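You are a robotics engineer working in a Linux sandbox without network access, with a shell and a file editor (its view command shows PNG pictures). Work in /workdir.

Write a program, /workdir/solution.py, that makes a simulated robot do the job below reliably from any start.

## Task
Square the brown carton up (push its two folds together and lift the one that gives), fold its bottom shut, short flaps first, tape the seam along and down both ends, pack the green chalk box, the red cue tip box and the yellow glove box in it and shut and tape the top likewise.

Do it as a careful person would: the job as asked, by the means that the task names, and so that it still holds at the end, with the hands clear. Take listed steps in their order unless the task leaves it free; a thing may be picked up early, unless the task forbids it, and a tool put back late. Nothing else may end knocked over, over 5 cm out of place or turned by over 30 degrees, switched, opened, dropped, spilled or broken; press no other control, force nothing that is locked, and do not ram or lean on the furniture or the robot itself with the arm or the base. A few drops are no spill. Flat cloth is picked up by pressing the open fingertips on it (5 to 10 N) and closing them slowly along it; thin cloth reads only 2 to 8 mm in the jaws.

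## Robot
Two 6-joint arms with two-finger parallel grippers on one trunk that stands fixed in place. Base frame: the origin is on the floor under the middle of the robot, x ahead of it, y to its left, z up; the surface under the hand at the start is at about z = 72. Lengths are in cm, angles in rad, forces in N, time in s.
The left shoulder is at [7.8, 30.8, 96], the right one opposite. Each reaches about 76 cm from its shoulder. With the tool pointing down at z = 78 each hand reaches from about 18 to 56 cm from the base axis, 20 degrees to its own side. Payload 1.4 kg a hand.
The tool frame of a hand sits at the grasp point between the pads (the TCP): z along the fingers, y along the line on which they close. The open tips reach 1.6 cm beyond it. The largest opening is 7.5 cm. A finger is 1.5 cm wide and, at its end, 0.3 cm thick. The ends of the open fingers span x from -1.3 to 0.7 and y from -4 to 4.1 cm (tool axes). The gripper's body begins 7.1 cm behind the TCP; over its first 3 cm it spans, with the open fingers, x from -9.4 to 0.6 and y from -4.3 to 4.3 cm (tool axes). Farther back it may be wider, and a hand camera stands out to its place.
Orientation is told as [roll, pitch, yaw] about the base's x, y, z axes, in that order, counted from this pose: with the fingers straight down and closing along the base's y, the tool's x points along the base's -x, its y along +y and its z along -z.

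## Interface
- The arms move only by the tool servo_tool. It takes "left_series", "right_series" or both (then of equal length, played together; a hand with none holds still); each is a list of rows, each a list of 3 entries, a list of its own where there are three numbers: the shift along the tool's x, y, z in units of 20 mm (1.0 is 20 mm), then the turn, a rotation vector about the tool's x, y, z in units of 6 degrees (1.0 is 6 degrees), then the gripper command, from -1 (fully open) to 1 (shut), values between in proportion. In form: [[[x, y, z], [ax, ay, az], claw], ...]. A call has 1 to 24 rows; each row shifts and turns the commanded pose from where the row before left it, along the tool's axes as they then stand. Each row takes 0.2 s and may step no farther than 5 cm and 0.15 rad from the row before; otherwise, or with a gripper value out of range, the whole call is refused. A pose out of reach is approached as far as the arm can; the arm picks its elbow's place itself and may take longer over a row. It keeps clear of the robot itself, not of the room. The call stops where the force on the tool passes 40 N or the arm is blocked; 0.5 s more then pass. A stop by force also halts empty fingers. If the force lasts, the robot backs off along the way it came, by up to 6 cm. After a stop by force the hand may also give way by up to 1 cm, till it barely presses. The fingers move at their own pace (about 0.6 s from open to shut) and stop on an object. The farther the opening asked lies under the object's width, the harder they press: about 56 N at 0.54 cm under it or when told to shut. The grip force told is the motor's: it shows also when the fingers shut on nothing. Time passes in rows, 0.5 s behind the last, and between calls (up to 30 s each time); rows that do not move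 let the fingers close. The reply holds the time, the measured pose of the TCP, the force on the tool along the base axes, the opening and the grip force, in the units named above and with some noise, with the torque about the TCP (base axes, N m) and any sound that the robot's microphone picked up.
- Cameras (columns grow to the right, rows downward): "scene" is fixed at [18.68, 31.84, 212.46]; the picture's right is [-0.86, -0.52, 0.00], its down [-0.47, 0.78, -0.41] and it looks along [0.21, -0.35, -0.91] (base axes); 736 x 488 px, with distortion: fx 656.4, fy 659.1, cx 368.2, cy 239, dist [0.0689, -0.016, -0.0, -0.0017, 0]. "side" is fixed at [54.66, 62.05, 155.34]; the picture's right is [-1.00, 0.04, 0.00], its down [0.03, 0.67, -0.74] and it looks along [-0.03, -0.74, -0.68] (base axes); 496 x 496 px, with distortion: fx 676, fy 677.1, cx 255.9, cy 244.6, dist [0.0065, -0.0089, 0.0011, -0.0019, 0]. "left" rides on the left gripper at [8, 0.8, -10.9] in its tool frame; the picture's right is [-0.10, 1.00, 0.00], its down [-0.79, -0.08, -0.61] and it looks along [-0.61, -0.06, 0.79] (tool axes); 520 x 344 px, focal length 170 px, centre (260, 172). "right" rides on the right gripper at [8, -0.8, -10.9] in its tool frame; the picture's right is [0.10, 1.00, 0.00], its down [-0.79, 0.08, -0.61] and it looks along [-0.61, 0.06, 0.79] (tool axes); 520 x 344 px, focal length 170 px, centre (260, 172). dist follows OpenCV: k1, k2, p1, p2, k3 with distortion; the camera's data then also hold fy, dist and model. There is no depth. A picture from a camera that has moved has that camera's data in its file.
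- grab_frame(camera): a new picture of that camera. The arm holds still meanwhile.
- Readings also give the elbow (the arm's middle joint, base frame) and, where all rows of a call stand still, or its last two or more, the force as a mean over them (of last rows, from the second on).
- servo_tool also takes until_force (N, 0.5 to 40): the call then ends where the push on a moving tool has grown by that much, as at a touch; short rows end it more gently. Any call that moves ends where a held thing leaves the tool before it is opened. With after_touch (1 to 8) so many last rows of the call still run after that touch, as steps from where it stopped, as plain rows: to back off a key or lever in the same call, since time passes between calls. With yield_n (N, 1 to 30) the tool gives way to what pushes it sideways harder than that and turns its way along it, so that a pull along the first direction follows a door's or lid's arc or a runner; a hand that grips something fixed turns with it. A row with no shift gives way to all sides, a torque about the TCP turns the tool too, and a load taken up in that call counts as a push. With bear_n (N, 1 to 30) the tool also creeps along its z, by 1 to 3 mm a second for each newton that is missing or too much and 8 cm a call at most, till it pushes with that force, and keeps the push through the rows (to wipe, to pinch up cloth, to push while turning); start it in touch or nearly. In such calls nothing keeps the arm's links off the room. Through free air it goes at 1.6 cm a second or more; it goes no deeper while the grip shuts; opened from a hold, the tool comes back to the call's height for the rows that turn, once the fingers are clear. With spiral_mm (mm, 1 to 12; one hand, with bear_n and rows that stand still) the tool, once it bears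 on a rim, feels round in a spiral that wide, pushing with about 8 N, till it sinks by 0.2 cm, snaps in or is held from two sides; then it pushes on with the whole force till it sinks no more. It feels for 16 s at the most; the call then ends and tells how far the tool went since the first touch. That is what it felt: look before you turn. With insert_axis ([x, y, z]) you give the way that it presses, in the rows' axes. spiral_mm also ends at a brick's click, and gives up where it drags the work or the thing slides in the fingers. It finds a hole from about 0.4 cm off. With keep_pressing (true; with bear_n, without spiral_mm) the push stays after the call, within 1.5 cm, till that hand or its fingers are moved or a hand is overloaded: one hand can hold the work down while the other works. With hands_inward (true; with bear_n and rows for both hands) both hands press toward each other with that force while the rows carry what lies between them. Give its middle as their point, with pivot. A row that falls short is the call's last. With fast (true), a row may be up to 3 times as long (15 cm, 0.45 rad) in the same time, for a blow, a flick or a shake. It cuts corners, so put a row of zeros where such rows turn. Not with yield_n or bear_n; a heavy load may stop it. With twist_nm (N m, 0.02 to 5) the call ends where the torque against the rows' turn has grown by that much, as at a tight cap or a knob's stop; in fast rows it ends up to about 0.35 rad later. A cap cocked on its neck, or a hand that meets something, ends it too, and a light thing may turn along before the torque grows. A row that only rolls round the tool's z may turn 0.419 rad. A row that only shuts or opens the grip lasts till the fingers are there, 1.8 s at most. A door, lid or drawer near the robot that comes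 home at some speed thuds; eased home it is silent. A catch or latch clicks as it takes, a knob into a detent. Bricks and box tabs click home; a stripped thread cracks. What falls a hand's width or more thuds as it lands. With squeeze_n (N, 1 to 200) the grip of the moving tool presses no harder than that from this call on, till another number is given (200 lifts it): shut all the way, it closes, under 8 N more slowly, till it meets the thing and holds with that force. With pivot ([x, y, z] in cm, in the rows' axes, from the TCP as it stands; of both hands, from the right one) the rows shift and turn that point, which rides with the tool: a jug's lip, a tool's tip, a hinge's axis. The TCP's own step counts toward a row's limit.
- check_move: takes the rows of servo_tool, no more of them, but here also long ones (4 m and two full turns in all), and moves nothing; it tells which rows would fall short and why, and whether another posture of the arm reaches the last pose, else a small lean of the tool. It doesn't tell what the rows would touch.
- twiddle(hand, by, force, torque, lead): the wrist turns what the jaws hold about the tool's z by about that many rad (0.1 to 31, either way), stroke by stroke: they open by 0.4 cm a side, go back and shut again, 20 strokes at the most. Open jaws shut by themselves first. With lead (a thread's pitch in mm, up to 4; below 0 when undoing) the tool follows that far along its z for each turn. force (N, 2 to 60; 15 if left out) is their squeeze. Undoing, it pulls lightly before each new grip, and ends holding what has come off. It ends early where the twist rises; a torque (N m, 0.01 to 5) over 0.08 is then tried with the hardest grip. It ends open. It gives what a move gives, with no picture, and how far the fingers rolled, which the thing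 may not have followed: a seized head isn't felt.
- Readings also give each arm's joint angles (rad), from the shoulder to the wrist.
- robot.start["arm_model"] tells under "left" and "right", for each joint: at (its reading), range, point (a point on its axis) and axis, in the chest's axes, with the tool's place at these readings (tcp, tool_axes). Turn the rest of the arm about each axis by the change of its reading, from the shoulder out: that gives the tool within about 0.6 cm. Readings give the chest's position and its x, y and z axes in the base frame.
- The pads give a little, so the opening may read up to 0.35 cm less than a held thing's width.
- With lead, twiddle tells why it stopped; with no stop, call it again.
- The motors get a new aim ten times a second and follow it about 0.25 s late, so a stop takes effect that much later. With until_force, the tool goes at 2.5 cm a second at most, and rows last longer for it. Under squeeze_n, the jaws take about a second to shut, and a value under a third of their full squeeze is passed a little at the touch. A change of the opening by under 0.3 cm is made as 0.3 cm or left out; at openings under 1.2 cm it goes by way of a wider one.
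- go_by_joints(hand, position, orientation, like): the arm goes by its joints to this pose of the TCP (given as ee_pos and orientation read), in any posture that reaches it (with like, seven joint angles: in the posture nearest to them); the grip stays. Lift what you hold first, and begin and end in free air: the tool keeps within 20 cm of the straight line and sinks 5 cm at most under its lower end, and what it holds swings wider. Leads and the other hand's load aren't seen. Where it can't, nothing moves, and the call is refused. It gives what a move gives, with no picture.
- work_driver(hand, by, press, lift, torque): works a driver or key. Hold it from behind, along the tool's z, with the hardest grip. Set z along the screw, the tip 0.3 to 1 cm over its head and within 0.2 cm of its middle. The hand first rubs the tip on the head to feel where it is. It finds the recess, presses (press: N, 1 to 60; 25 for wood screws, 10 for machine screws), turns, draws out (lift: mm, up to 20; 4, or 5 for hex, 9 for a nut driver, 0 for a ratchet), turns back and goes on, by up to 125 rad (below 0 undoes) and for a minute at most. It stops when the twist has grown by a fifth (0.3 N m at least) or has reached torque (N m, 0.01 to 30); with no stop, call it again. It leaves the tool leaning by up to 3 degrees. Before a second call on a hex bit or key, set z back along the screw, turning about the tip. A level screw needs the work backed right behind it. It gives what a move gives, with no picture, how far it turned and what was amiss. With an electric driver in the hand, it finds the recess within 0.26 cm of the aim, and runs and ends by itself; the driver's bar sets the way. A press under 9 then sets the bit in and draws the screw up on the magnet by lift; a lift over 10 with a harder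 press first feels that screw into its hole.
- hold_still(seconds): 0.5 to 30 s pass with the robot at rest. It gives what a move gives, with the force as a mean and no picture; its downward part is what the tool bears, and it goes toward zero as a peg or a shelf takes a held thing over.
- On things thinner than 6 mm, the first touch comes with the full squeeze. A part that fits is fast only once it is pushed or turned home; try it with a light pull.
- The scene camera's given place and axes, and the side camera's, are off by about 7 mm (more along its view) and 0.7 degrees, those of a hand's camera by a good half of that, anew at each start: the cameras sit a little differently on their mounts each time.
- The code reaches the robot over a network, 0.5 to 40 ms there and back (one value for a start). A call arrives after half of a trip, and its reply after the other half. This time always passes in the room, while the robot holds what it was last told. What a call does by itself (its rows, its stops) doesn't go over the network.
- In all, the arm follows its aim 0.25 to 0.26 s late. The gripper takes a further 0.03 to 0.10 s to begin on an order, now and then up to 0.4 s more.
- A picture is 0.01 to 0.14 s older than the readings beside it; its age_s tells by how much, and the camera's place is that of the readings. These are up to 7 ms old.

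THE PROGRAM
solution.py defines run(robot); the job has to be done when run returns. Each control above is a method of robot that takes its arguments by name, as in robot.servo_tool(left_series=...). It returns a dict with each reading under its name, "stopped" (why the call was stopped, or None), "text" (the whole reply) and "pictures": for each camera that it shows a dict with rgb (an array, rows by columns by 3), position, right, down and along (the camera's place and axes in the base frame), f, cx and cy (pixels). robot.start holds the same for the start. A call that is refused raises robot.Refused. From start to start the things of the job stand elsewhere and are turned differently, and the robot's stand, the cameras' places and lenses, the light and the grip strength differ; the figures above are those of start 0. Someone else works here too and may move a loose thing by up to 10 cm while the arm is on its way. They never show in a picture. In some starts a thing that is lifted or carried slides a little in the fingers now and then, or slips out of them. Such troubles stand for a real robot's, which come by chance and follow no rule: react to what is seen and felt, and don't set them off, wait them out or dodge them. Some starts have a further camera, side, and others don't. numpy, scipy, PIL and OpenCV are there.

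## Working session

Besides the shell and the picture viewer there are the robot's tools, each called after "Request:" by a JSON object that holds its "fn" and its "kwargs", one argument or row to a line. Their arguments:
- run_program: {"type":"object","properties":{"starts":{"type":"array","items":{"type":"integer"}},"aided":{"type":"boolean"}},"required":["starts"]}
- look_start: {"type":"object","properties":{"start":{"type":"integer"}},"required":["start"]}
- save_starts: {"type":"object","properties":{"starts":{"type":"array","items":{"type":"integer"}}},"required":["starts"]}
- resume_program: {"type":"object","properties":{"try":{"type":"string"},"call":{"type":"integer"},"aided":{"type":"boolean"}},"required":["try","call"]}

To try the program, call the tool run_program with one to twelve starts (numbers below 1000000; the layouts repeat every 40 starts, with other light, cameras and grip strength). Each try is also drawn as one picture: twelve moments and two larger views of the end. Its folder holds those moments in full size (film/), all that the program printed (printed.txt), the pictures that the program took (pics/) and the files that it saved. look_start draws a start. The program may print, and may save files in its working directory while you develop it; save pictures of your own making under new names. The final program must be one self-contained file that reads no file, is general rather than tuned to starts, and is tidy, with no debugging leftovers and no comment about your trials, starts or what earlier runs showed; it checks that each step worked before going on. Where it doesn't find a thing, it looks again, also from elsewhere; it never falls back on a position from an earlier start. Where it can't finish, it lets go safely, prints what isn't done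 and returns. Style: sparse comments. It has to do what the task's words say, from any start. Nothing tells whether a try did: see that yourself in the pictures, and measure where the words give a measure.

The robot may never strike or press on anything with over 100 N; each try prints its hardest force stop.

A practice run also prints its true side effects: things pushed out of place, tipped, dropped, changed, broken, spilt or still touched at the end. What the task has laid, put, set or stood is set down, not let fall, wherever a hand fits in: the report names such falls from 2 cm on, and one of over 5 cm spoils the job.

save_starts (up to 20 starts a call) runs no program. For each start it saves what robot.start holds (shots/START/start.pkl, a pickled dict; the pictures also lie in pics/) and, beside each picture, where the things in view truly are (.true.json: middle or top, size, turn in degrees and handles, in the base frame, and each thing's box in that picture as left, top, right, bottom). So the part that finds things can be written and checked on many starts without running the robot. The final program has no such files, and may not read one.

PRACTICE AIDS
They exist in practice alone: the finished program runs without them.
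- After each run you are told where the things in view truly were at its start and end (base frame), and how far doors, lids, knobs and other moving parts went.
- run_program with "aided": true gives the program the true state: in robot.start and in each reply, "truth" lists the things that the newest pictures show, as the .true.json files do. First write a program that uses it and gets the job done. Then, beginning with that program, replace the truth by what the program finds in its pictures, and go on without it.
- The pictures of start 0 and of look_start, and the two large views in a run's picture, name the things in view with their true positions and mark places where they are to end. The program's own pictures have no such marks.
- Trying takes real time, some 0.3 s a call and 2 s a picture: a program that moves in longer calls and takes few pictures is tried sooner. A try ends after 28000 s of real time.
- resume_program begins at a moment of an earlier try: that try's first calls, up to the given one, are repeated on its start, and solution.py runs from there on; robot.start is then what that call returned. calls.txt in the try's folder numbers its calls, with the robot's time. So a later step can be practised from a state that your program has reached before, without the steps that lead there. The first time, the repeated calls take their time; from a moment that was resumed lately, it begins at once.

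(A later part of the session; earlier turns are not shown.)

Request:
{"fn": "run_program", "kwargs": {
  "starts": [3,6,11,12],
  "aided": true
}}

```text
start 3: the program ran to its end; ended at 499 s after 276 calls; force stops 0; side effects: none; picture: runs/081_start3/film.png
truly, at the start (base frame, cm): brown carton middle [43.2, -15.0, 72.2], turned -128.0 degrees; green chalk box middle [35.1, 9.1, 73.4], turned 68.0 degrees; brown carton inside top [39.7, -12.3, 79.8], turned -128.0 degrees; red cue tip box middle [50.9, 2.1, 73.5], turned 148.0 degrees; yellow glove box middle [65.2, -8.0, 73.7], turned 109.0 degrees; brown carton back wall middle [33.9, -26.8, 73.1], turned to 178.0 degrees (shut 90.0, open 0.0); brown carton back bottom flap middle [26.9, -21.3, 73.1], turned to 0.0 degrees (shut 90.0, open 0.0); brown carton left wall middle [45.4, -12.3, 72.8], turned to 2.0 degrees (shut 90.0, open 0.0); brown carton front bottom flap middle [36.2, -9.5, 72.2], turned to 0.0 degrees (shut 90.0, open 0.0); brown carton back top flap middle [40.8, -32.3, 73.1], turned to 0.0 degrees (shut 90.0, open 0.0); brown carton left bottom flap middle [38.7, -7.0, 72.8], turned to 0.0 degrees (shut 90.0, open 0.0); brown carton front top flap middle [50.2, -20.6, 72.2], turned to 0.0 degrees (shut 90.0, open 0.0); brown carton left top flap middle [52.0, -17.6, 72.8], turned to 0.0 degrees (shut 90.0, open 0.0); carton leaflet middle [55.9, -42.1, 85.3], turned -136.0 degrees; red tape gun middle [15.5, -43.2, 74.9], turned -37.0 degrees
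truly, at the end (base frame, cm): brown carton middle [33.1, -9.3, 86.2], turned -87.0 degrees; green chalk box middle [21.2, -6.0, 73.4], turned 68.0 degrees; brown carton inside top [40.8, -9.6, 90.6], turned -87.0 degrees; red cue tip box middle [51.0, 2.4, 73.5], turned 150.0 degrees; yellow glove box middle [65.2, -8.0, 73.7], turned 109.0 degrees; brown carton front bottom flap middle [33.1, -10.6, 94.9], turned to 0.0 degrees (shut 90.0, open 0.0); brown carton left bottom flap middle [40.3, 0.6, 96.3], turned to -0.6 degrees (shut 90.0, open 0.0); brown carton right bottom flap middle [41.3, -21.6, 92.8], turned to 0.0 degrees (shut 90.0, open 0.0); brown carton left wall middle [40.3, 1.8, 87.9], turned to 87.6 degrees (shut 90.0, open 0.0); brown carton front top flap middle [33.2, -7.9, 77.4], turned to 1.4 degrees (shut 90.0, open 0.0); brown carton right wall middle [41.3, -20.2, 84.4], turned to 87.6 degrees (shut 90.0, open 0.0); brown carton back bottom flap middle [48.5, -10.5, 94.9], turned to -0.8 degrees (shut 90.0, open 0.0); brown carton back wall middle [48.5, -9.1, 86.2], turned to 92.4 degrees (shut 90.0, open 0.0); brown carton left top flap middle [40.3, 3.1, 79.5], turned to 1.2 degrees (shut 90.0, open 0.0); brown carton right top flap middle [41.3, -18.9, 76.0], turned to 0.0 degrees (shut 90.0, open 0.0); brown carton back top flap middle [48.4, -7.8, 77.4], turned to 1.4 degrees (shut 90.0, open 0.0)
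truly, parts that move: brown carton back wall turns from 90 (shut) to 0 (open) degrees: 178 at the start, 45 to 178 on the way, 92.4 at the end; brown carton back bottom flap turns from 90 (shut) to 0 (open) degrees: 0 at the start, -0.8 to 1.4 on the way, -0.8 at the end; brown carton left wall turns from 90 (shut) to 0 (open) degrees: 2 at the start, 2 to 135 on the way, 87.6 at the end; brown carton front bottom flap turns from 90 (shut) to 0 (open) degrees: 0 at the start, 0 to 0.2 on the way, 0 at the end; brown carton back top flap turns from 90 (shut) to 0 (open) degrees: 0 at the start, -7.1 to 1.4 on the way, 1.4 at the end; brown carton left bottom flap turns from 90 (shut) to 0 (open) degrees: 0 at the start, -2.6 to 2.7 on the way, -0.6 at the end; brown carton front top flap turns from 90 (shut) to 0 (open) degrees: 0 at the start, 0 to 4.6 on the way, 1.4 at the end; brown carton left top flap turns from 90 (shut) to 0 (open) degrees: 0 at the start, 0 to 2.6 on the way, 1.2 at the end
Trouble: the folds do not give
Trouble: the arms have no room for it
Trouble: right hand: no free way
Trouble: right hand: no free way
STOPPED standing it up : right hand: no free way t494

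start 6: the program ran to its end; ended at 355 s after 196 calls; force stops 0; side effects: none; picture: runs/081_start6/film.png
truly, at the start (base frame, cm): brown carton middle [38.7, -17.7, 72.2], turned -162.0 degrees; green chalk box middle [47.8, 13.8, 73.4], turned 133.0 degrees; brown carton inside top [37.3, -13.5, 79.8], turned -162.0 degrees; red cue tip box middle [56.5, 6.7, 73.5], turned -156.0 degrees; yellow glove box middle [60.5, -6.3, 73.7], turned -53.0 degrees; brown carton back wall middle [24.4, -22.3, 73.1], turned to 178.0 degrees (shut 90.0, open 0.0); brown carton back top flap middle [27.2, -30.8, 73.1], turned to 0.0 degrees (shut 90.0, open 0.0); brown carton front top flap middle [41.4, -26.1, 72.2], turned to 0.0 degrees (shut 90.0, open 0.0); brown carton left wall middle [42.0, -16.6, 72.8], turned to 2.0 degrees (shut 90.0, open 0.0); brown carton left top flap middle [44.7, -24.7, 72.8], turned to 0.0 degrees (shut 90.0, open 0.0); brown carton back bottom flap middle [21.7, -13.9, 73.1], turned to 0.0 degrees (shut 90.0, open 0.0); brown carton front bottom flap middle [35.9, -9.2, 72.2], turned to 0.0 degrees (shut 90.0, open 0.0); brown carton left bottom flap middle [39.4, -8.5, 72.8], turned to 0.0 degrees (shut 90.0, open 0.0); red tape gun middle [15.9, -45.0, 74.9], turned -41.0 degrees; carton leaflet middle [62.0, -42.8, 85.3], turned -130.0 degrees
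truly, at the end (base frame, cm): brown carton middle [42.5, -11.5, 72.2], turned -120.0 degrees; green chalk box middle [47.8, 13.8, 73.4], turned 133.0 degrees; brown carton inside top [38.7, -9.3, 79.9], turned -120.0 degrees; red cue tip box middle [56.5, 6.7, 73.5], turned -156.0 degrees; yellow glove box middle [63.0, -4.2, 73.7], turned -55.0 degrees; brown carton left bottom flap middle [40.8, 2.4, 79.9], turned to 0.0 degrees (shut 90.0, open 0.0); brown carton right wall middle [36.9, -21.2, 79.9], turned to 90.1 degrees (shut 90.0, open 0.0); brown carton right top flap middle [44.2, -25.5, 79.9], turned to -0.9 degrees (shut 90.0, open 0.0); brown carton back bottom flap middle [34.9, -7.0, 87.5], turned to 0.4 degrees (shut 90.0, open 0.0); brown carton right bottom flap middle [29.6, -16.9, 79.9], turned to -0.0 degrees (shut 90.0, open 0.0); red tape gun middle [14.9, -45.8, 74.9], turned -43.0 degrees; brown carton back wall middle [42.5, -11.5, 87.5], turned to 89.9 degrees (shut 90.0, open 0.0); brown carton left wall middle [48.2, -1.8, 79.9], turned to 90.1 degrees (shut 90.0, open 0.0); brown carton back top flap middle [50.2, -16.0, 87.5], turned to 0.9 degrees (shut 90.0, open 0.0); brown carton front bottom flap middle [34.8, -7.1, 72.2], turned to -0.0 degrees (shut 90.0, open 0.0); carton leaflet middle [62.0, -42.8, 85.3], turned -130.0 degrees
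truly, parts that move: brown carton back wall turns from 90 (shut) to 0 (open) degrees: 178 at the start, 45 to 178 on the way, 89.9 at the end; brown carton back top flap turns from 90 (shut) to 0 (open) degrees: 0 at the start, 0 to 2.3 on the way, 0.9 at the end; brown carton front top flap turns from 90 (shut) to 0 (open) degrees: 0 at the start, 0 to 0.4 on the way, 0.4 at the end; brown carton left wall turns from 90 (shut) to 0 (open) degrees: 2 at the start, 2 to 135 on the way, 90.1 at the end; brown carton left top flap turns from 90 (shut) to 0 (open) degrees: 0 at the start, 0 to 1.1 on the way, 1.1 at the end; brown carton back bottom flap turns from 90 (shut) to 0 (open) degrees: 0 at the start, 0 to 2 on the way, 0.4 at the end; brown carton front bottom flap turns from 90 (shut) to 0 (open) degrees: 0 at the start, 0 to 1.2 on the way, -0 at the end; brown carton left bottom flap turns from 90 (shut) to 0 (open) degrees: 0 at the start, 0 to 0 on the way, 0 at the end
Trouble: stopped in row 7 (right hand): the arm was blocked (hand on something outside); the commanded pose is now the measured one
Trouble: the folds do not give
Trouble: the arms have no room for it
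Trouble: the arms have no room for it
Trouble: the arms have no room for it
STOPPED standing it up : the arms have no room for it t350

start 11: the program ran to its end; ended at 690 s after 391 calls; force stops 0; side effects: none; picture: runs/081_start11/film.png
truly, at the start (base frame, cm): brown carton middle [42.1, -15.2, 72.2], turned -135.0 degrees; green chalk box middle [47.4, 15.3, 73.4], turned -54.0 degrees; brown carton inside top [38.9, -12.0, 79.8], turned -135.0 degrees; red cue tip box middle [55.6, 9.1, 73.5], turned 52.0 degrees; yellow glove box middle [67.4, -4.5, 73.7], turned -157.0 degrees; brown carton back wall middle [31.5, -25.8, 73.1], turned to 178.0 degrees (shut 90.0, open 0.0); brown carton back bottom flap middle [25.2, -19.5, 73.1], turned to 0.0 degrees (shut 90.0, open 0.0); brown carton front bottom flap middle [35.8, -8.9, 72.2], turned to 0.0 degrees (shut 90.0, open 0.0); brown carton left wall middle [44.6, -12.7, 72.8], turned to 2.0 degrees (shut 90.0, open 0.0); brown carton back top flap middle [37.8, -32.1, 73.1], turned to 0.0 degrees (shut 90.0, open 0.0); brown carton left bottom flap middle [38.6, -6.7, 72.8], turned to 0.0 degrees (shut 90.0, open 0.0); brown carton front top flap middle [48.4, -21.5, 72.2], turned to 0.0 degrees (shut 90.0, open 0.0); brown carton left top flap middle [50.6, -18.7, 72.8], turned to 0.0 degrees (shut 90.0, open 0.0); red tape gun middle [12.6, -38.8, 74.9], turned -45.0 degrees; carton leaflet middle [60.7, -44.5, 85.3], turned -135.0 degrees
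truly, at the end (base frame, cm): brown carton middle [39.2, -10.7, 84.6], turned -40.0 degrees; green chalk box middle [47.2, 15.7, 73.4], turned -54.0 degrees; brown carton inside top [44.2, -4.8, 89.1], turned -40.0 degrees; red cue tip box middle [56.7, 10.8, 73.5], turned 38.0 degrees; yellow glove box middle [69.1, -3.8, 73.7], turned -160.0 degrees; brown carton front bottom flap middle [39.2, -10.7, 93.5], turned to 0.1 degrees (shut 90.0, open 0.0); brown carton left bottom flap middle [36.9, 1.2, 93.1], turned to -1.4 degrees (shut 90.0, open 0.0); brown carton right bottom flap middle [53.9, -13.4, 93.1], turned to -0.0 degrees (shut 90.0, open 0.0); brown carton back bottom flap middle [51.6, -1.7, 93.5], turned to 1.1 degrees (shut 90.0, open 0.0); brown carton right wall middle [54.0, -13.4, 84.6], turned to 75.8 degrees (shut 90.0, open 0.0); brown carton left wall middle [36.9, 1.1, 84.6], turned to 75.8 degrees (shut 90.0, open 0.0); brown carton front top flap middle [39.3, -10.6, 75.8], turned to 2.2 degrees (shut 90.0, open 0.0); brown carton back wall middle [51.7, -1.7, 84.6], turned to 104.2 degrees (shut 90.0, open 0.0); carton leaflet middle [60.7, -44.5, 85.3], turned -135.0 degrees; brown carton right top flap middle [53.9, -13.4, 76.2], turned to 0.2 degrees (shut 90.0, open 0.0); brown carton left top flap middle [37.0, 1.0, 76.2], turned to 1.3 degrees (shut 90.0, open 0.0)
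truly, parts that move: brown carton back wall turns from 90 (shut) to 0 (open) degrees: 178 at the start, 45 to 178 on the way, 104.2 at the end; brown carton back bottom flap turns from 90 (shut) to 0 (open) degrees: 0 at the start, 0 to 2.5 on the way, 1.1 at the end; brown carton front bottom flap turns from 90 (shut) to 0 (open) degrees: 0 at the start, 0 to 0.3 on the way, 0.1 at the end; brown carton left wall turns from 90 (shut) to 0 (open) degrees: 2 at the start, 2 to 135 on the way, 75.8 at the end; brown carton back top flap turns from 90 (shut) to 0 (open) degrees: 0 at the start, 0 to 6.6 on the way, 0.5 at the end; brown carton left bottom flap turns from 90 (shut) to 0 (open) degrees: 0 at the start, -1.4 to 2.9 on the way, -1.4 at the end; brown carton front top flap turns from 90 (shut) to 0 (open) degrees: 0 at the start, 0 to 13.5 on the way, 2.2 at the end; brown carton left top flap turns from 90 (shut) to 0 (open) degrees: 0 at the start, 0 to 2.1 on the way, 1.3 at the end
Trouble: the folds do not give
Trouble: the folds do not give
Trouble: the folds do not give
Trouble: the folds do not give
Trouble: the folds do not give
STOPPED standing it up : it does not get there t685

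start 12: the program ran to its end; ended at 438 s after 223 calls; force stops 0; side effects: none; picture: runs/081_start12/film.png
truly, at the start (base frame, cm): brown carton middle [50.7, -24.5, 72.2], turned -129.0 degrees; green chalk box middle [44.9, 6.0, 73.4], turned -14.0 degrees; brown carton inside top [47.2, -21.8, 79.8], turned -129.0 degrees; red cue tip box middle [55.8, -3.5, 73.5], turned 178.0 degrees; yellow glove box middle [67.4, -12.7, 73.7], turned 166.0 degrees; brown carton back bottom flap middle [34.4, -30.7, 73.1], turned to 0.0 degrees (shut 90.0, open 0.0); brown carton right bottom flap middle [32.5, -33.7, 72.4], turned to -0.0 degrees (shut 90.0, open 0.0); brown carton back wall middle [41.3, -36.2, 73.1], turned to 178.0 degrees (shut 90.0, open 0.0); brown carton front bottom flap middle [43.8, -19.0, 72.2], turned to 0.0 degrees (shut 90.0, open 0.0); brown carton left bottom flap middle [46.3, -16.5, 72.8], turned to 0.0 degrees (shut 90.0, open 0.0); red tape gun middle [16.6, -44.2, 74.9], turned -40.0 degrees; brown carton left wall middle [52.9, -21.8, 72.8], turned to 2.0 degrees (shut 90.0, open 0.0); brown carton back top flap middle [48.2, -41.8, 73.1], turned to 0.0 degrees (shut 90.0, open 0.0); brown carton front top flap middle [57.6, -30.1, 72.2], turned to 0.0 degrees (shut 90.0, open 0.0); brown carton left top flap middle [59.5, -27.1, 72.8], turned to 0.0 degrees (shut 90.0, open 0.0); carton leaflet middle [65.7, -44.1, 85.3], turned -126.0 degrees
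truly, at the end (base frame, cm): brown carton middle [51.8, -8.4, 84.6], turned 135.0 degrees; green chalk box middle [42.0, 5.7, 73.4], turned -38.0 degrees; brown carton inside top [46.4, -13.8, 89.1], turned 135.0 degrees; red cue tip box middle [55.9, 4.6, 73.5], turned 177.0 degrees; yellow glove box middle [69.7, -11.2, 73.7], turned 153.0 degrees; brown carton back bottom flap middle [40.1, -18.3, 93.5], turned to -0.7 degrees (shut 90.0, open 0.0); brown carton back wall middle [40.1, -18.3, 84.6], turned to 95.2 degrees (shut 90.0, open 0.0); brown carton left bottom flap middle [53.9, -21.2, 93.1], turned to 1.3 degrees (shut 90.0, open 0.0); brown carton right bottom flap middle [38.0, -5.4, 93.1], turned to -0.8 degrees (shut 90.0, open 0.0); brown carton left wall middle [53.9, -21.2, 84.6], turned to 84.8 degrees (shut 90.0, open 0.0); brown carton right wall middle [38.0, -5.5, 84.6], turned to 84.8 degrees (shut 90.0, open 0.0); brown carton front bottom flap middle [51.8, -8.4, 93.5], turned to 0.1 degrees (shut 90.0, open 0.0); brown carton back top flap middle [40.1, -18.3, 75.8], turned to -0.2 degrees (shut 90.0, open 0.0); brown carton right top flap middle [38.1, -5.4, 76.2], turned to -0.0 degrees (shut 90.0, open 0.0); brown carton left top flap middle [53.9, -21.2, 76.2], turned to 0.3 degrees (shut 90.0, open 0.0); brown carton front top flap middle [51.8, -8.4, 75.8], turned to 1.5 degrees (shut 90.0, open 0.0)
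truly, parts that move: brown carton back bottom flap turns from 90 (shut) to 0 (open) degrees: 0 at the start, -0.7 to 0 on the way, -0.7 at the end; brown carton right bottom flap turns from 90 (shut) to 0 (open) degrees: -0 at the start, -3 to 0.4 on the way, -0.8 at the end; brown carton back wall turns from 90 (shut) to 0 (open) degrees: 178 at the start, 47.5 to 178 on the way, 95.2 at the end; brown carton front bottom flap turns from 90 (shut) to 0 (open) degrees: 0 at the start, 0 to 0.4 on the way, 0.1 at the end; brown carton left bottom flap turns from 90 (shut) to 0 (open) degrees: 0 at the start, -0.2 to 1.3 on the way, 1.3 at the end; brown carton left wall turns from 90 (shut) to 0 (open) degrees: 2 at the start, 2 to 132.5 on the way, 84.8 at the end; brown carton back top flap turns from 90 (shut) to 0 (open) degrees: 0 at the start, -0.3 to 0.1 on the way, -0.2 at the end; brown carton front top flap turns from 90 (shut) to 0 (open) degrees: 0 at the start, 0 to 2.4 on the way, 1.5 at the end
Trouble: a fingertip has slipped over its fold
Trouble: stopped in row 7 (left hand): the arm was blocked (hand on something outside); the commanded pose is now the measured one
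END t438
```

```bash
cd /workdir && cat src/a_geo.py
```

```text
"""Square up a flat carton, tape its bottom, pack three boxes in it and tape its top."""
import copy
import itertools
import re
from collections import namedtuple
from contextlib import suppress

import cv2
import numpy as np
from numpy.linalg import norm
from scipy.optimize import minimize
from scipy.sparse import coo_matrix
from scipy.sparse.csgraph import connected_components, dijkstra
from scipy.spatial.transform import Rotation

DEG = np.pi / 180
X, Y, Z = np.eye(3)
TABLE = 72.0
HANDS = ('left', 'right')
OTHER = {'left': 'right', 'right': 'left'}


class Trouble(Exception):
    """A step has not worked."""


# ---------------------------------------------------------------- geometry

def vec(*values):
    return np.array(values, float)


def unit(v):
    return v / norm(v, axis=-1, keepdims=True)


def wrap(angle, period=360):
    return (angle + period / 2) % period - period / 2


def heading(degrees):
    return tilted(X, Y, degrees)


def bearing(v):
    return np.arctan2(v[..., 1], v[..., 0]) / DEG


def spin(axis, angle):
    i, j = (axis + 1) % 3, (axis + 2) % 3
    M = np.zeros(np.shape(angle) + (3, 3))
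    M[..., axis, axis] = 1
    M[..., i, i] = M[..., j, j] = np.cos(angle)
    M[..., j, i] = np.sin(angle)
    M[..., i, j] = -np.sin(angle)
    return M


def turn(axis, degrees):
    return Rotation.from_rotvec(axis * np.asarray(degrees)[..., None] * DEG).as_matrix()


def apply(R, v):
    return (R @ v[..., None])[..., 0]


def tilted(start, toward, degrees):
    angle = np.asarray(degrees)[..., None] * DEG
    return np.cos(angle) * start + np.sin(angle) * toward


def combinations(*choices):
    return [column.ravel() for column in np.meshgrid(*choices, indexing='ij')]


def rotvec(R):
    return Rotation.from_matrix(R).as_rotvec()


def frame(z, x=None, y=None):
    z = unit(z)
    y = unit(np.cross(z, np.cross(y, z) if x is None else x))
    return np.stack(np.broadcast_arrays(np.cross(y, z), y, z), -1)


def cone(axis, leans, rolls=16):
    """Tool orientations whose z leans from the axis by the given angles, in all directions and rolls."""
    base, found = frame(axis, x=vec(1, .01, .02)), []
    for lean in leans:
        for way in np.linspace(0, 360, max(1, round(24 * np.sin(lean * DEG))), endpoint=False):
            found.append(base @ turn(heading(way), lean) @ spin(2, np.arange(rolls) * 2 * np.pi / rolls))
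    return np.concatenate(found)


def near(R, most):
    """Orientations within so many degrees of R, and what share of that each is off."""
    grid = np.transpose(combinations(*[np.linspace(-1, 1, 9)] * 3))
    grid = grid[norm(grid, axis=1) <= 1]
    return R @ turn(grid, most), norm(grid, axis=1)


def place(P, R, points):
    return P[..., None, :] + points @ np.swapaxes(R, -1, -2)


def block(middle, a, b, c):
    """A box given by its middle and three half edges."""
    return np.array([middle, a, b, c], float)


SIGNS = np.array([[1, i, j, k] for i in (-1, 1) for j in (-1, 1) for k in (-1, 1)], float)


def distance(points, blocks):
    """From each point to the nearest block; below zero inside one."""
    flat = points.reshape(-1, 3).T.astype(np.float32)
    best = np.full(flat.shape[1], 99, np.float32)
    for b in np.asarray(blocks, np.float32):
        half = norm(b[1:], axis=1, keepdims=True)
        d = abs(b[1:] / half @ (flat - b[0][:, None])) - half
        best = np.minimum(best, np.sqrt((np.maximum(d, 0) ** 2).sum(0)) + np.minimum(d.max(0), 0))
    return best.reshape(points.shape[:-1])


# ---------------------------------------------------------------- the arms' model

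SIDE = {'left': -1, 'right': 1}
BASE = {h: vec(6, -30 * SIDE[h], 96) for h in HANDS}
LOW = vec(-1.6, -1.536, .035, -1.536, .035, -2.059)
HIGH = vec(1.35, 2.059, 3.054, 1.536, 3.107, 2.059)
# Set by the calibration: true less read joint angles, and how far each arm's base lies from its place.
OFFSET = {h: np.zeros(6) for h in HANDS}
SHIFT = {h: np.zeros(3) for h in HANDS}
STIFFNESS = vec(80, 80, 80, 10, 10, 10)
FRICTION = vec(.42, .9, .65, .7, .6, .6) * DEG
FRICTION_LOADED = vec(.4, 1., 1.2, 1.3, 1.2, 1.3) * DEG
UPPER, FORE, WRIST, TOOL = 26.4, vec(24.5, 0, 6), 7.4, vec(4.4, 0, 16.63)
AHEAD = spin(1, np.pi / 2)
TIP = vec(-.1, 0, 1.6)
PLATE = block(vec(-5.3, 0, 82.6), 20 * X, 42 * Y, 2.3 * Z)
TRUNK = [PLATE] + [block(BASE[h] - 5.6 * Z, 3.3 * X, 3.3 * Y, 10 * Z) for h in HANDS]
TOP = block(vec(0, 0, TABLE - 50), 300 * X, 300 * Y, 50 * Z)

# Balls (x, y, z, radius) round the robot's parts.
HAND_BALLS = vec([0, 0, 0, 1.2], [-1.5, 0, -3.5, 2.5], [-2, 2, -8, 2.6], [-2, -2, -8, 2.6], [-7, 2, -8, 2.6],
                 [-7, -2, -8, 2.6], [-4.4, 0, -12.5, 3.2], [8, 0, -10.9, 2.6], [4, 0, -10, 2.6])
FORE_BALLS = vec([0, 0, 0, 5.5], [3.5, 0, 3.5, 4.6], [10, 0, 5.5, 4.6], [15, 0, 6.5, 4], [19.5, 0, 7, 4],
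                 [24.5, 0, 6, 5.5])
WRIST_BALLS = vec([3.7, 0, 4.4, 3.9], [7.7, 0, 6.8, 3.7], [7, 0, -.3, 3.4])
UPPER_BALLS = vec([0, 0, -8, 4], [0, 0, -15, 4])
GUARD_FINGER = vec([-.4, 0, .3, 0], [-.3, .5, -2.7, 0], [-.3, 1.6, -5.6, 0], [-4.8, 1.6, -5.5, 0], [-8.4, 1.4, -6, 0])
GUARD_BODY = vec([-7.9, 3.1, -7.8, 0], [-.7, 2.9, -7.2, 0], [-3.6, 3, -8.1, 0], [8.9, .9, -12.3, 0], [3, .7, -12.6, 0],
                 [-4.4, 0, -16.63, 2.2])
BODY_BALLS = vec(*([x, y, -8.6, 1.6] for x in (-7.9, -4.4, -.9) for y in (-2.8, 0, 2.8)), [-4.4, 0, -12.5, 3.3],
                 [8, .6, -11.2, 1.8], [8, -.6, -11.2, 1.8], [5.3, 0, -11.2, 1], [2.6, 0, -11.2, 1])
FINGER_BALLS = vec([.3, .15, 1.3, .3], [-.7, .15, 1.3, .3], [.2, .3, -.4, .4], [0, .45, -2.2, .55], [0, .55, -4, .65],
                   [0, .65, -5.8, .75], [-1.9, .3, 0, .4], [-3.2, .4, -1.4, .5], [-4.5, .45, -2.7, .55],
                   [-6.5, .55, -3.6, .65], [-8.7, .6, -4.6, .7], [-8.7, .65, -6.3, .75])
NOTHING = np.zeros((0, 4))

Chain = namedtuple('Chain', 'P R turret upper fore wrist shoulder elbow bend cuff')


def chain(h, Q):
    g, q = SIDE[h], np.moveaxis(Q, -1, 0)
    turret, pitch = spin(2, g * q[0]), q[1] + q[2] - np.pi / 2
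    upper, fore, wrist = (turret @ spin(1, a) for a in (q[1], pitch, pitch + q[3]))
    shoulder = BASE[h] + SHIFT[h] + 2 * turret[..., 0]
    elbow = shoulder + UPPER * upper[..., 2]
    bend = elbow + fore @ FORE
    cuff = bend + WRIST * wrist[..., 0]
    R = wrist @ spin(2, -g * (q[4] - np.pi / 2)) @ spin(0, g * q[5]) @ AHEAD
    return Chain(cuff + R @ TOOL, R, turret, upper, fore, wrist, shoulder, elbow, bend, cuff)


def slack(h, Q):
    return np.minimum(Q - OFFSET[h] - LOW, HIGH - Q + OFFSET[h]).min(-1)


def limited(h, Q, margin=0):
    return np.clip(Q, LOW + OFFSET[h] + margin, HIGH + OFFSET[h] - margin)


def joints(h, P, R):
    """Inverse kinematics: the joint angles, and the margin (rad) to their limits and to full stretch."""
    g, fore = SIDE[h], norm(FORE)
    W = P - R @ TOOL - BASE[h] - SHIFT[h]
    swing = np.arctan2(W[..., 1], W[..., 0])
    N = spin(2, -swing) @ R @ AHEAD.T
    yaw, roll = np.arcsin(np.clip(N[..., 1, 0], -1, 1)), np.arctan2(-N[..., 1, 2], N[..., 1, 1])
    pitch = (np.arctan2(-N[..., 2, 0], N[..., 0, 0]) + 2) % (2 * np.pi) - 2
    r, z = np.hypot(W[..., 0], W[..., 1]) - 2 - WRIST * np.cos(pitch), W[..., 2] + WRIST * np.sin(pitch)
    span = np.hypot(r, z)
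    knee = np.arccos(np.clip((span ** 2 - UPPER ** 2 - fore ** 2) / (2 * UPPER * fore), -1, 1))
    lift = np.arctan2(r, z) - np.arctan2(fore * np.sin(knee), UPPER + fore * np.cos(knee))
    knee = knee + np.arctan2(FORE[2], FORE[0])
    Q = np.stack([g * swing, lift, knee, pitch - lift - knee + np.pi / 2, np.pi / 2 - g * yaw, g * roll], -1)
    return Q, np.minimum(slack(h, Q), (UPPER + fore - span) / 8)


def spring(h, c, force, moment=0):
    """How far the soft joints must be led ahead for the tool to exert a force and a moment about the TCP."""
    y = c.turret[..., 1]
    axes = np.stack([SIDE[h] * c.turret[..., 2], y, y, y, -SIDE[h] * c.wrist[..., 2], SIDE[h] * c.R[..., 2]], -2)
    arms = c.P[..., None, :] - np.stack([BASE[h] + 0 * c.P, c.shoulder, c.elbow, c.bend, c.cuff, c.cuff], -2)
    torques = np.cross(arms / 100, force[..., None, :]) + (moment + 0 * force)[..., None, :]
    return (axes * torques).sum(-1) / STIFFNESS


def balls(P, R, local):
    centres = place(P, R, local[:, :3])
    return np.concatenate([centres, np.broadcast_to(local[:, 3:], centres.shape[:-1] + (1,))], -1)


def links(c):
    return np.concatenate([balls(c.elbow, c.fore, FORE_BALLS), balls(c.bend, c.wrist, WRIST_BALLS),
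                           balls(c.elbow, c.upper, UPPER_BALLS)], -2)


def hull(c, held=NOTHING):
    return np.concatenate([balls(c.P, c.R, np.vstack([HAND_BALLS, held])), links(c)], -2)


def skin(c, opening, held=NOTHING):
    finger = FINGER_BALLS + [0, opening / 2, 0, 0]
    return balls(c.P, c.R, np.vstack([finger, finger * [1, -1, 1, 1], BODY_BALLS, held]))


def room(B, blocks):
    return (distance(B[..., :3], blocks) - B[..., 3]).min(-1)


def apart(A, B):
    gaps = norm(A[..., :, None, :3] - B[..., None, :, :3], axis=-1) - A[..., :, None, 3] - B[..., None, :, 3]
    return gaps.min((-1, -2))


def guard(h, Q, opening):
    """The room left before the robot, going by its readings, refuses to come nearer to its own trunk."""
    c, half = chain(h, Q - OFFSET[h]), np.vstack([GUARD_FINGER + [0, opening / 2, 0, 0], GUARD_BODY])
    hand = balls(c.P - SHIFT[h], c.R, np.vstack([half, half[:-1] * [1, -1, 1, 1]]))
    return np.minimum(room(hand, TRUNK), distance(c.bend - SHIFT[h], [PLATE]) - 3.3) - 3.6


def tcp(point, R, push=None):
    """The TCP that puts the fingertips at a point; with a push, the corner of them that leads."""
    if push is None:
        return point - R @ TIP
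    lead = np.clip(4 * apply(np.swapaxes(R, -1, -2), unit(push)), -1, 1) * [.75, .3, 0]
    return point - apply(R, lead + TIP)


TIP_EDGES = np.array([[x, y * (.3 + .15 * up), 1.6 - up] for up in np.arange(0, 1.6, .15) for x in (.6, -.9 - up) for y in (1, -1)])


def nose(R, push, below):
    """Where shut fingertips meet the edge of a low thing: from the TCP, over their lowest corner, and how vague that is."""
    points = TIP_EDGES @ np.swapaxes(R, -1, -2)
    height = points[..., 2] - points[..., 2].min(-1, keepdims=True)
    weight = np.exp(points @ push / .025) * (height < below)
    weight /= weight.sum(-1, keepdims=True)
    mean = (weight * height).sum(-1)
    return (weight[..., None] * points).sum(-2), mean, np.sqrt((weight * (height - mean[..., None]) ** 2).sum(-1))


Stage = namedtuple('Stage', 'P R blocks opening force held', defaults=(0, 0 * Z, NOTHING))
Options = namedtuple('Options', 'index room cost hulls')


def worth(spare):
    return np.minimum(spare, 2.5) + 30 * np.minimum(spare - .3, 0)


def rate(h, stages, cost=0, keep=60):
    """Rank candidate hand poses (the first axis of each stage) by cost and by the least room they leave."""
    n = max(len(s.P) if s.P.ndim > 1 else 1 for s in stages)
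    found = [joints(h, np.broadcast_to(s.P, (n, 3)), np.broadcast_to(s.R, (n, 3, 3))) for s in stages]
    index, cost = np.arange(n), cost + np.zeros(n)
    spare = np.minimum(3, 10 * np.min([margin for _, margin in found], 0))

    def prune(most):
        order = np.argsort(cost[index] - worth(spare))[:most]
        order = order[spare[order] > min(0, spare.max() - .5)]
        return index[order], spare[order]

    led = []
    index, spare = prune(n)
    for s, (Q, _) in zip(stages, found):
        led.append(Q.copy())
        if s.force.any():
            led[-1][index] += spring(h, chain(h, Q[index]), s.force)
            spare = np.minimum(spare, np.minimum(10 * slack(h, led[-1][index]), guard(h, led[-1][index], s.opening)) + .5)
        spare = np.minimum(spare, guard(h, Q[index], s.opening))
    for s, (Q, _) in zip(stages, found):
        index, spare = prune(1500)
        c = chain(h, Q[index])
        spare = np.minimum(spare, np.minimum(room(links(c), s.blocks), 3 * room(skin(c, s.opening, s.held), s.blocks)))
    index, spare = prune(keep)
    return Options(index, spare, cost[index], [hull(chain(h, Q[index]), s.held) for s, Q in zip(stages, led)])


def pair(first, second, together):
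    """The best two options and their room, given which of their stages happen together."""
    gap = np.min([apart(first.hulls[i][:, None], second.hulls[j][None]) for i, j in together], 0)
    a, b = first.room[:, None], second.room[None]
    spare = np.minimum(gap - 1, np.minimum(a, b))
    value = worth(spare) + .1 * (a + b) + .03 * np.minimum(gap, 8) - first.cost[:, None] - second.cost
    i, j = np.unravel_index(value.argmax(), value.shape)
    return first.index[i], second.index[j], spare[i, j]
```

```bash
cd /workdir && for s in 3 6 11 12; do echo == $s; grep -v "^ *[0-9]* *[0-9]*   find\|  see\| done " runs/081_start$s/trace.txt | cut -c1-170 | tail -n +3; done
```

```text
== 3
  52    84 STEP 1 squaring the carton up
  52    84  plan dragging left right room2.8 cpu0.2
  57   112  plan dragging left right room2.8 cpu0.2
  59   117  ACT dragging
  68   130  plan squaring left right room2.1 cpu0.0
  73   139  ACT squaring
  81   162  TROUBLE the folds do not give @ act:1118 < act:2154 < perform:1769 < perform:2156 < step:1774 < act:1931
  91   176  plan squaring left right room2.3 cpu0.1
  96   183  ACT squaring
 112   221  plan overfolding left right room1.5 cpu0.3
 117   230  ACT overfolding
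 129   261 STEP 2 standing it up
 129   261  plan sliding left room2.3 cpu0.0
 133   266  ACT sliding
 142   281  plan standing_up right room0.1 cpu0.1
 144   291      ! [('right hand out of reach, approached as far as the arm can', "row 16 (row 16: the arm would meet the robot's body; short by 0.4 cm and 0.052 rad)")]
 145   292      ! [('right hand out of reach, approached as far as the arm can', "row 1 (row 1: the arm would meet the robot's body; short by 0.7 cm and 0.07 rad)")]
 148   292  plan standing_up left room0.4 cpu0.1
 151   303  ACT standing_up
 164   332  plan sliding right room0.1 cpu0.0
 168   338  ACT sliding
 177   354  plan sliding right room-4.2 cpu0.0
 177   354  TROUBLE the arms have no room for it @ perform:1759 < perform:2156 < step:1774 < slide:1899 < act:1913
 185   365  plan sliding right room0.8 cpu0.0
 187   372      ! [('right hand out of reach, approached as far as the arm can', "row 14 (row 14: the arm would meet the robot's body; short by 0.4 cm and 0.017 rad)")]
 191   373  ACT sliding
 196   384      ! [('left hand out of reach, approached as far as the arm can', 'row 14 (row 14: the arm would meet the other arm; short by 1.8 cm and 0.035 rad)')]
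 200   391      ! [('right hand out of reach, approached as far as the arm can', 'row 1 (row 1: the arm would meet the other arm; short by 1.0 cm and 0.017 rad)')]
 201   392      ! [('right hand out of reach, approached as far as the arm can', 'row 1 (row 1: the arm would meet the other arm; short by 3.8 cm and 0.07 rad)')]
 202   393      ! [('stopped', "stopped in row 4 (right hand): the arm was blocked (arm near the robot's body); the commanded pose is now the measured one")]
 206   394  plan sliding right room1.0 cpu0.0
 211   398  plan sliding right room-0.3 cpu0.0
 212   400  ACT sliding
 225   417  plan sliding left room0.1 cpu0.0
 225   417  TROUBLE right hand: no free way @ travel:561 < watch:1686 < get_ready:1749 < perform:1760 < perform:2156 < step:1774 < slide:1899 < act:1913
 232   431  plan sliding left room0.2 cpu0.0
 232   431  TROUBLE right hand: no free way @ travel:561 < watch:1686 < get_ready:1749 < perform:1760 < perform:2156 < step:1774 < slide:1899 < act:1913
 240   442  plan sliding right room0.1 cpu0.0
 242   450      ! [('right hand out of reach, approached as far as the arm can', "row 15 (row 15: the arm would meet the robot's body; short by 2.7 cm and 0.07 rad)")]
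 247   452  ACT sliding
 256   473      ! [('right hand out of reach, approached as far as the arm can', 'row 5 (row 5: the arm would meet the other arm; short by 0.7 cm and 0.0 rad)')]
 273   494 STOPPED right hand: no free way
== 6
  52    84 STEP 1 squaring the carton up
  52    84  plan dragging left right room2.9 cpu0.2
  57   116  plan dragging left right room2.6 cpu0.2
  59   119  ACT dragging
  68   137  plan squaring left right room2.6 cpu0.1
  73   145  plan squaring left right room0.7 cpu0.0
  75   148  ACT squaring
  77   151      ! [('stopped', 'stopped in row 7 (right hand): the arm was blocked (hand on something outside); the commanded pose is now the measured one')]
  77   151  TROUBLE stopped in row 7 (right hand): the arm was blocked (hand on something outside); the commanded pose is now the measured one @ play:421 < play:2137 < mo
  89   166  plan squaring left right room2.6 cpu0.0
  94   173  plan squaring left right room1.8 cpu0.0
  96   176  ACT squaring
 104   199  TROUBLE the folds do not give @ act:1118 < act:2154 < perform:1769 < perform:2156 < step:1774 < act:1931
 114   213  plan dragging left right room3.0 cpu0.2
 120   224  ACT dragging
 129   240  plan squaring left right room1.8 cpu0.1
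 134   247  plan squaring left right room1.3 cpu0.1
 136   249  ACT squaring
 152   286  plan overfolding left right room0.4 cpu0.0
 157   295  ACT overfolding
 169   324 STEP 2 standing it up
 169   324  plan standing_up left room-2.0 cpu0.1
 169   324  TROUBLE the arms have no room for it @ perform:1759 < perform:2156 < act:1957
 177   334  plan standing_up left room-2.0 cpu0.1
 177   334  TROUBLE the arms have no room for it @ perform:1759 < perform:2156 < act:1957
 185   342  plan standing_up left room-2.0 cpu0.1
 185   342  TROUBLE the arms have no room for it @ perform:1759 < perform:2156 < act:1957
 193   350 STOPPED the arms have no room for it
== 11
  52    85 STEP 1 squaring the carton up
  52    85  plan dragging left right room3.0 cpu0.2
  57   113  ACT dragging
  66   130  plan squaring left right room0.4 cpu0.0
  67   132      ! [('right hand out of reach, approached as far as the arm can', "row 6 (row 6: the arm would meet the robot's body; short by 0.5 cm and 0.017 rad)")]
  72   137  ACT squaring
  74   140      ! [('right hand out of reach, approached as far as the arm can', "row 5 (row 5: the arm would meet the robot's body; short by 0.3 cm and 0.0 rad)")]
  75   141      ! [('right hand out of reach, approached as far as the arm can', "row 1 (row 1: the arm would meet the robot's body; short by 0.4 cm and 0.0 rad)")]
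  76   142      ! [('right hand out of reach, approached as far as the arm can', "row 1 (row 1: the arm would meet the robot's body; short by 0.5 cm and 0.0 rad)")]
  82   161  TROUBLE the folds do not give @ act:1118 < act:2154 < perform:1769 < perform:2156 < step:1774 < act:1931
  94   177  plan dragging left right room3.0 cpu0.2
 100   191  ACT dragging
 110   209  plan squaring left right room1.4 cpu0.0
 115   217  plan squaring left right room1.1 cpu0.0
 117   219  ACT squaring
 125   242  TROUBLE the folds do not give @ act:1118 < act:2154 < perform:1769 < perform:2156 < step:1774 < act:1931
 135   257  plan squaring left right room1.5 cpu0.0
 140   264  ACT squaring
 148   288  TROUBLE the folds do not give @ act:1118 < act:2154 < perform:1769 < perform:2156 < step:1774 < act:1931
 158   303  plan dragging left right room3.0 cpu0.2
 163   310  ACT dragging
 172   324  plan squaring left right room1.0 cpu0.0
 177   332  ACT squaring
 179   336      ! [('right hand out of reach, approached as far as the arm can', "row 7 (row 7: the arm would meet the robot's body; short by 0.3 cm and 0.0 rad)")]
 185   357  TROUBLE the folds do not give @ act:1118 < act:2154 < perform:1769 < perform:2156 < step:1774 < act:1931
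 197   373  plan dragging left right room3.0 cpu0.2
 202   382  ACT dragging
 211   398  plan squaring left right room2.6 cpu0.2
 216   405  ACT squaring
 224   428  TROUBLE the folds do not give @ act:1118 < act:2154 < perform:1769 < perform:2156 < step:1774 < act:1931
 234   442  plan dragging left right room3.0 cpu0.2
 239   450  plan dragging left right room3.0 cpu0.2
 241   453  ACT dragging
 250   468  plan squaring left right room2.6 cpu0.1
 255   475  ACT squaring
 271   513  plan overfolding left right room0.4 cpu0.0
 277   523  plan overfolding left right room0.9 cpu0.1
 282   528  ACT overfolding
 294   557 STEP 2 standing it up
 294   557  plan standing_up left room0.6 cpu0.1
 299   565  ACT standing_up
 312   593  plan shifting left room3.0 cpu0.2
 317   601  ACT shifting
 328   616  plan shifting left room3.0 cpu0.2
 332   619  ACT shifting
 343   633  plan shifting left room3.0 cpu0.2
 347   636  ACT shifting
 358   650  plan shifting left room3.0 cpu0.2
 362   654  ACT shifting
 373   668  plan shifting left room3.0 cpu0.2
 377   671  ACT shifting
 388   685 STOPPED it does not get there
== 12
  52    85 STEP 1 squaring the carton up
  52    85  plan dragging left right room3.0 cpu0.2
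  57   115  ACT dragging
  66   132  plan squaring left right room0.9 cpu0.0
  71   141  plan squaring left right room1.4 cpu0.0
  73   144  ACT squaring
  77   152  TROUBLE a fingertip has slipped over its fold @ act:1110 < act:2154 < perform:1769 < perform:2156 < step:1774 < act:1931
  87   167  plan sliding right room2.4 cpu0.0
  93   185  ACT sliding
 102   198  plan dragging left right room3.0 cpu0.2
 108   210  ACT dragging
 118   230  plan squaring left right room0.3 cpu0.0
 124   242  ACT squaring
 140   280  plan overfolding left right room2.7 cpu0.4
 145   290  ACT overfolding
 147   295      ! [('stopped', 'stopped in row 7 (left hand): the arm was blocked (hand on something outside); the commanded pose is now the measured one')]
 147   295  TROUBLE stopped in row 7 (left hand): the arm was blocked (hand on something outside); the commanded pose is now the measured one @ play:421 < play:2137 < mov
 158   310  plan overfolding left right room2.5 cpu0.3
 163   318  ACT overfolding
 175   347 STEP 2 standing it up
 175   347  plan standing_up right room2.6 cpu0.1
 181   366  ACT standing_up
 193   394  plan shifting right room3.0 cpu0.1
 197   398  ACT shifting
 208   415  plan shifting right room2.4 cpu0.1
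 212   422  ACT shifting
 223   438 END
```

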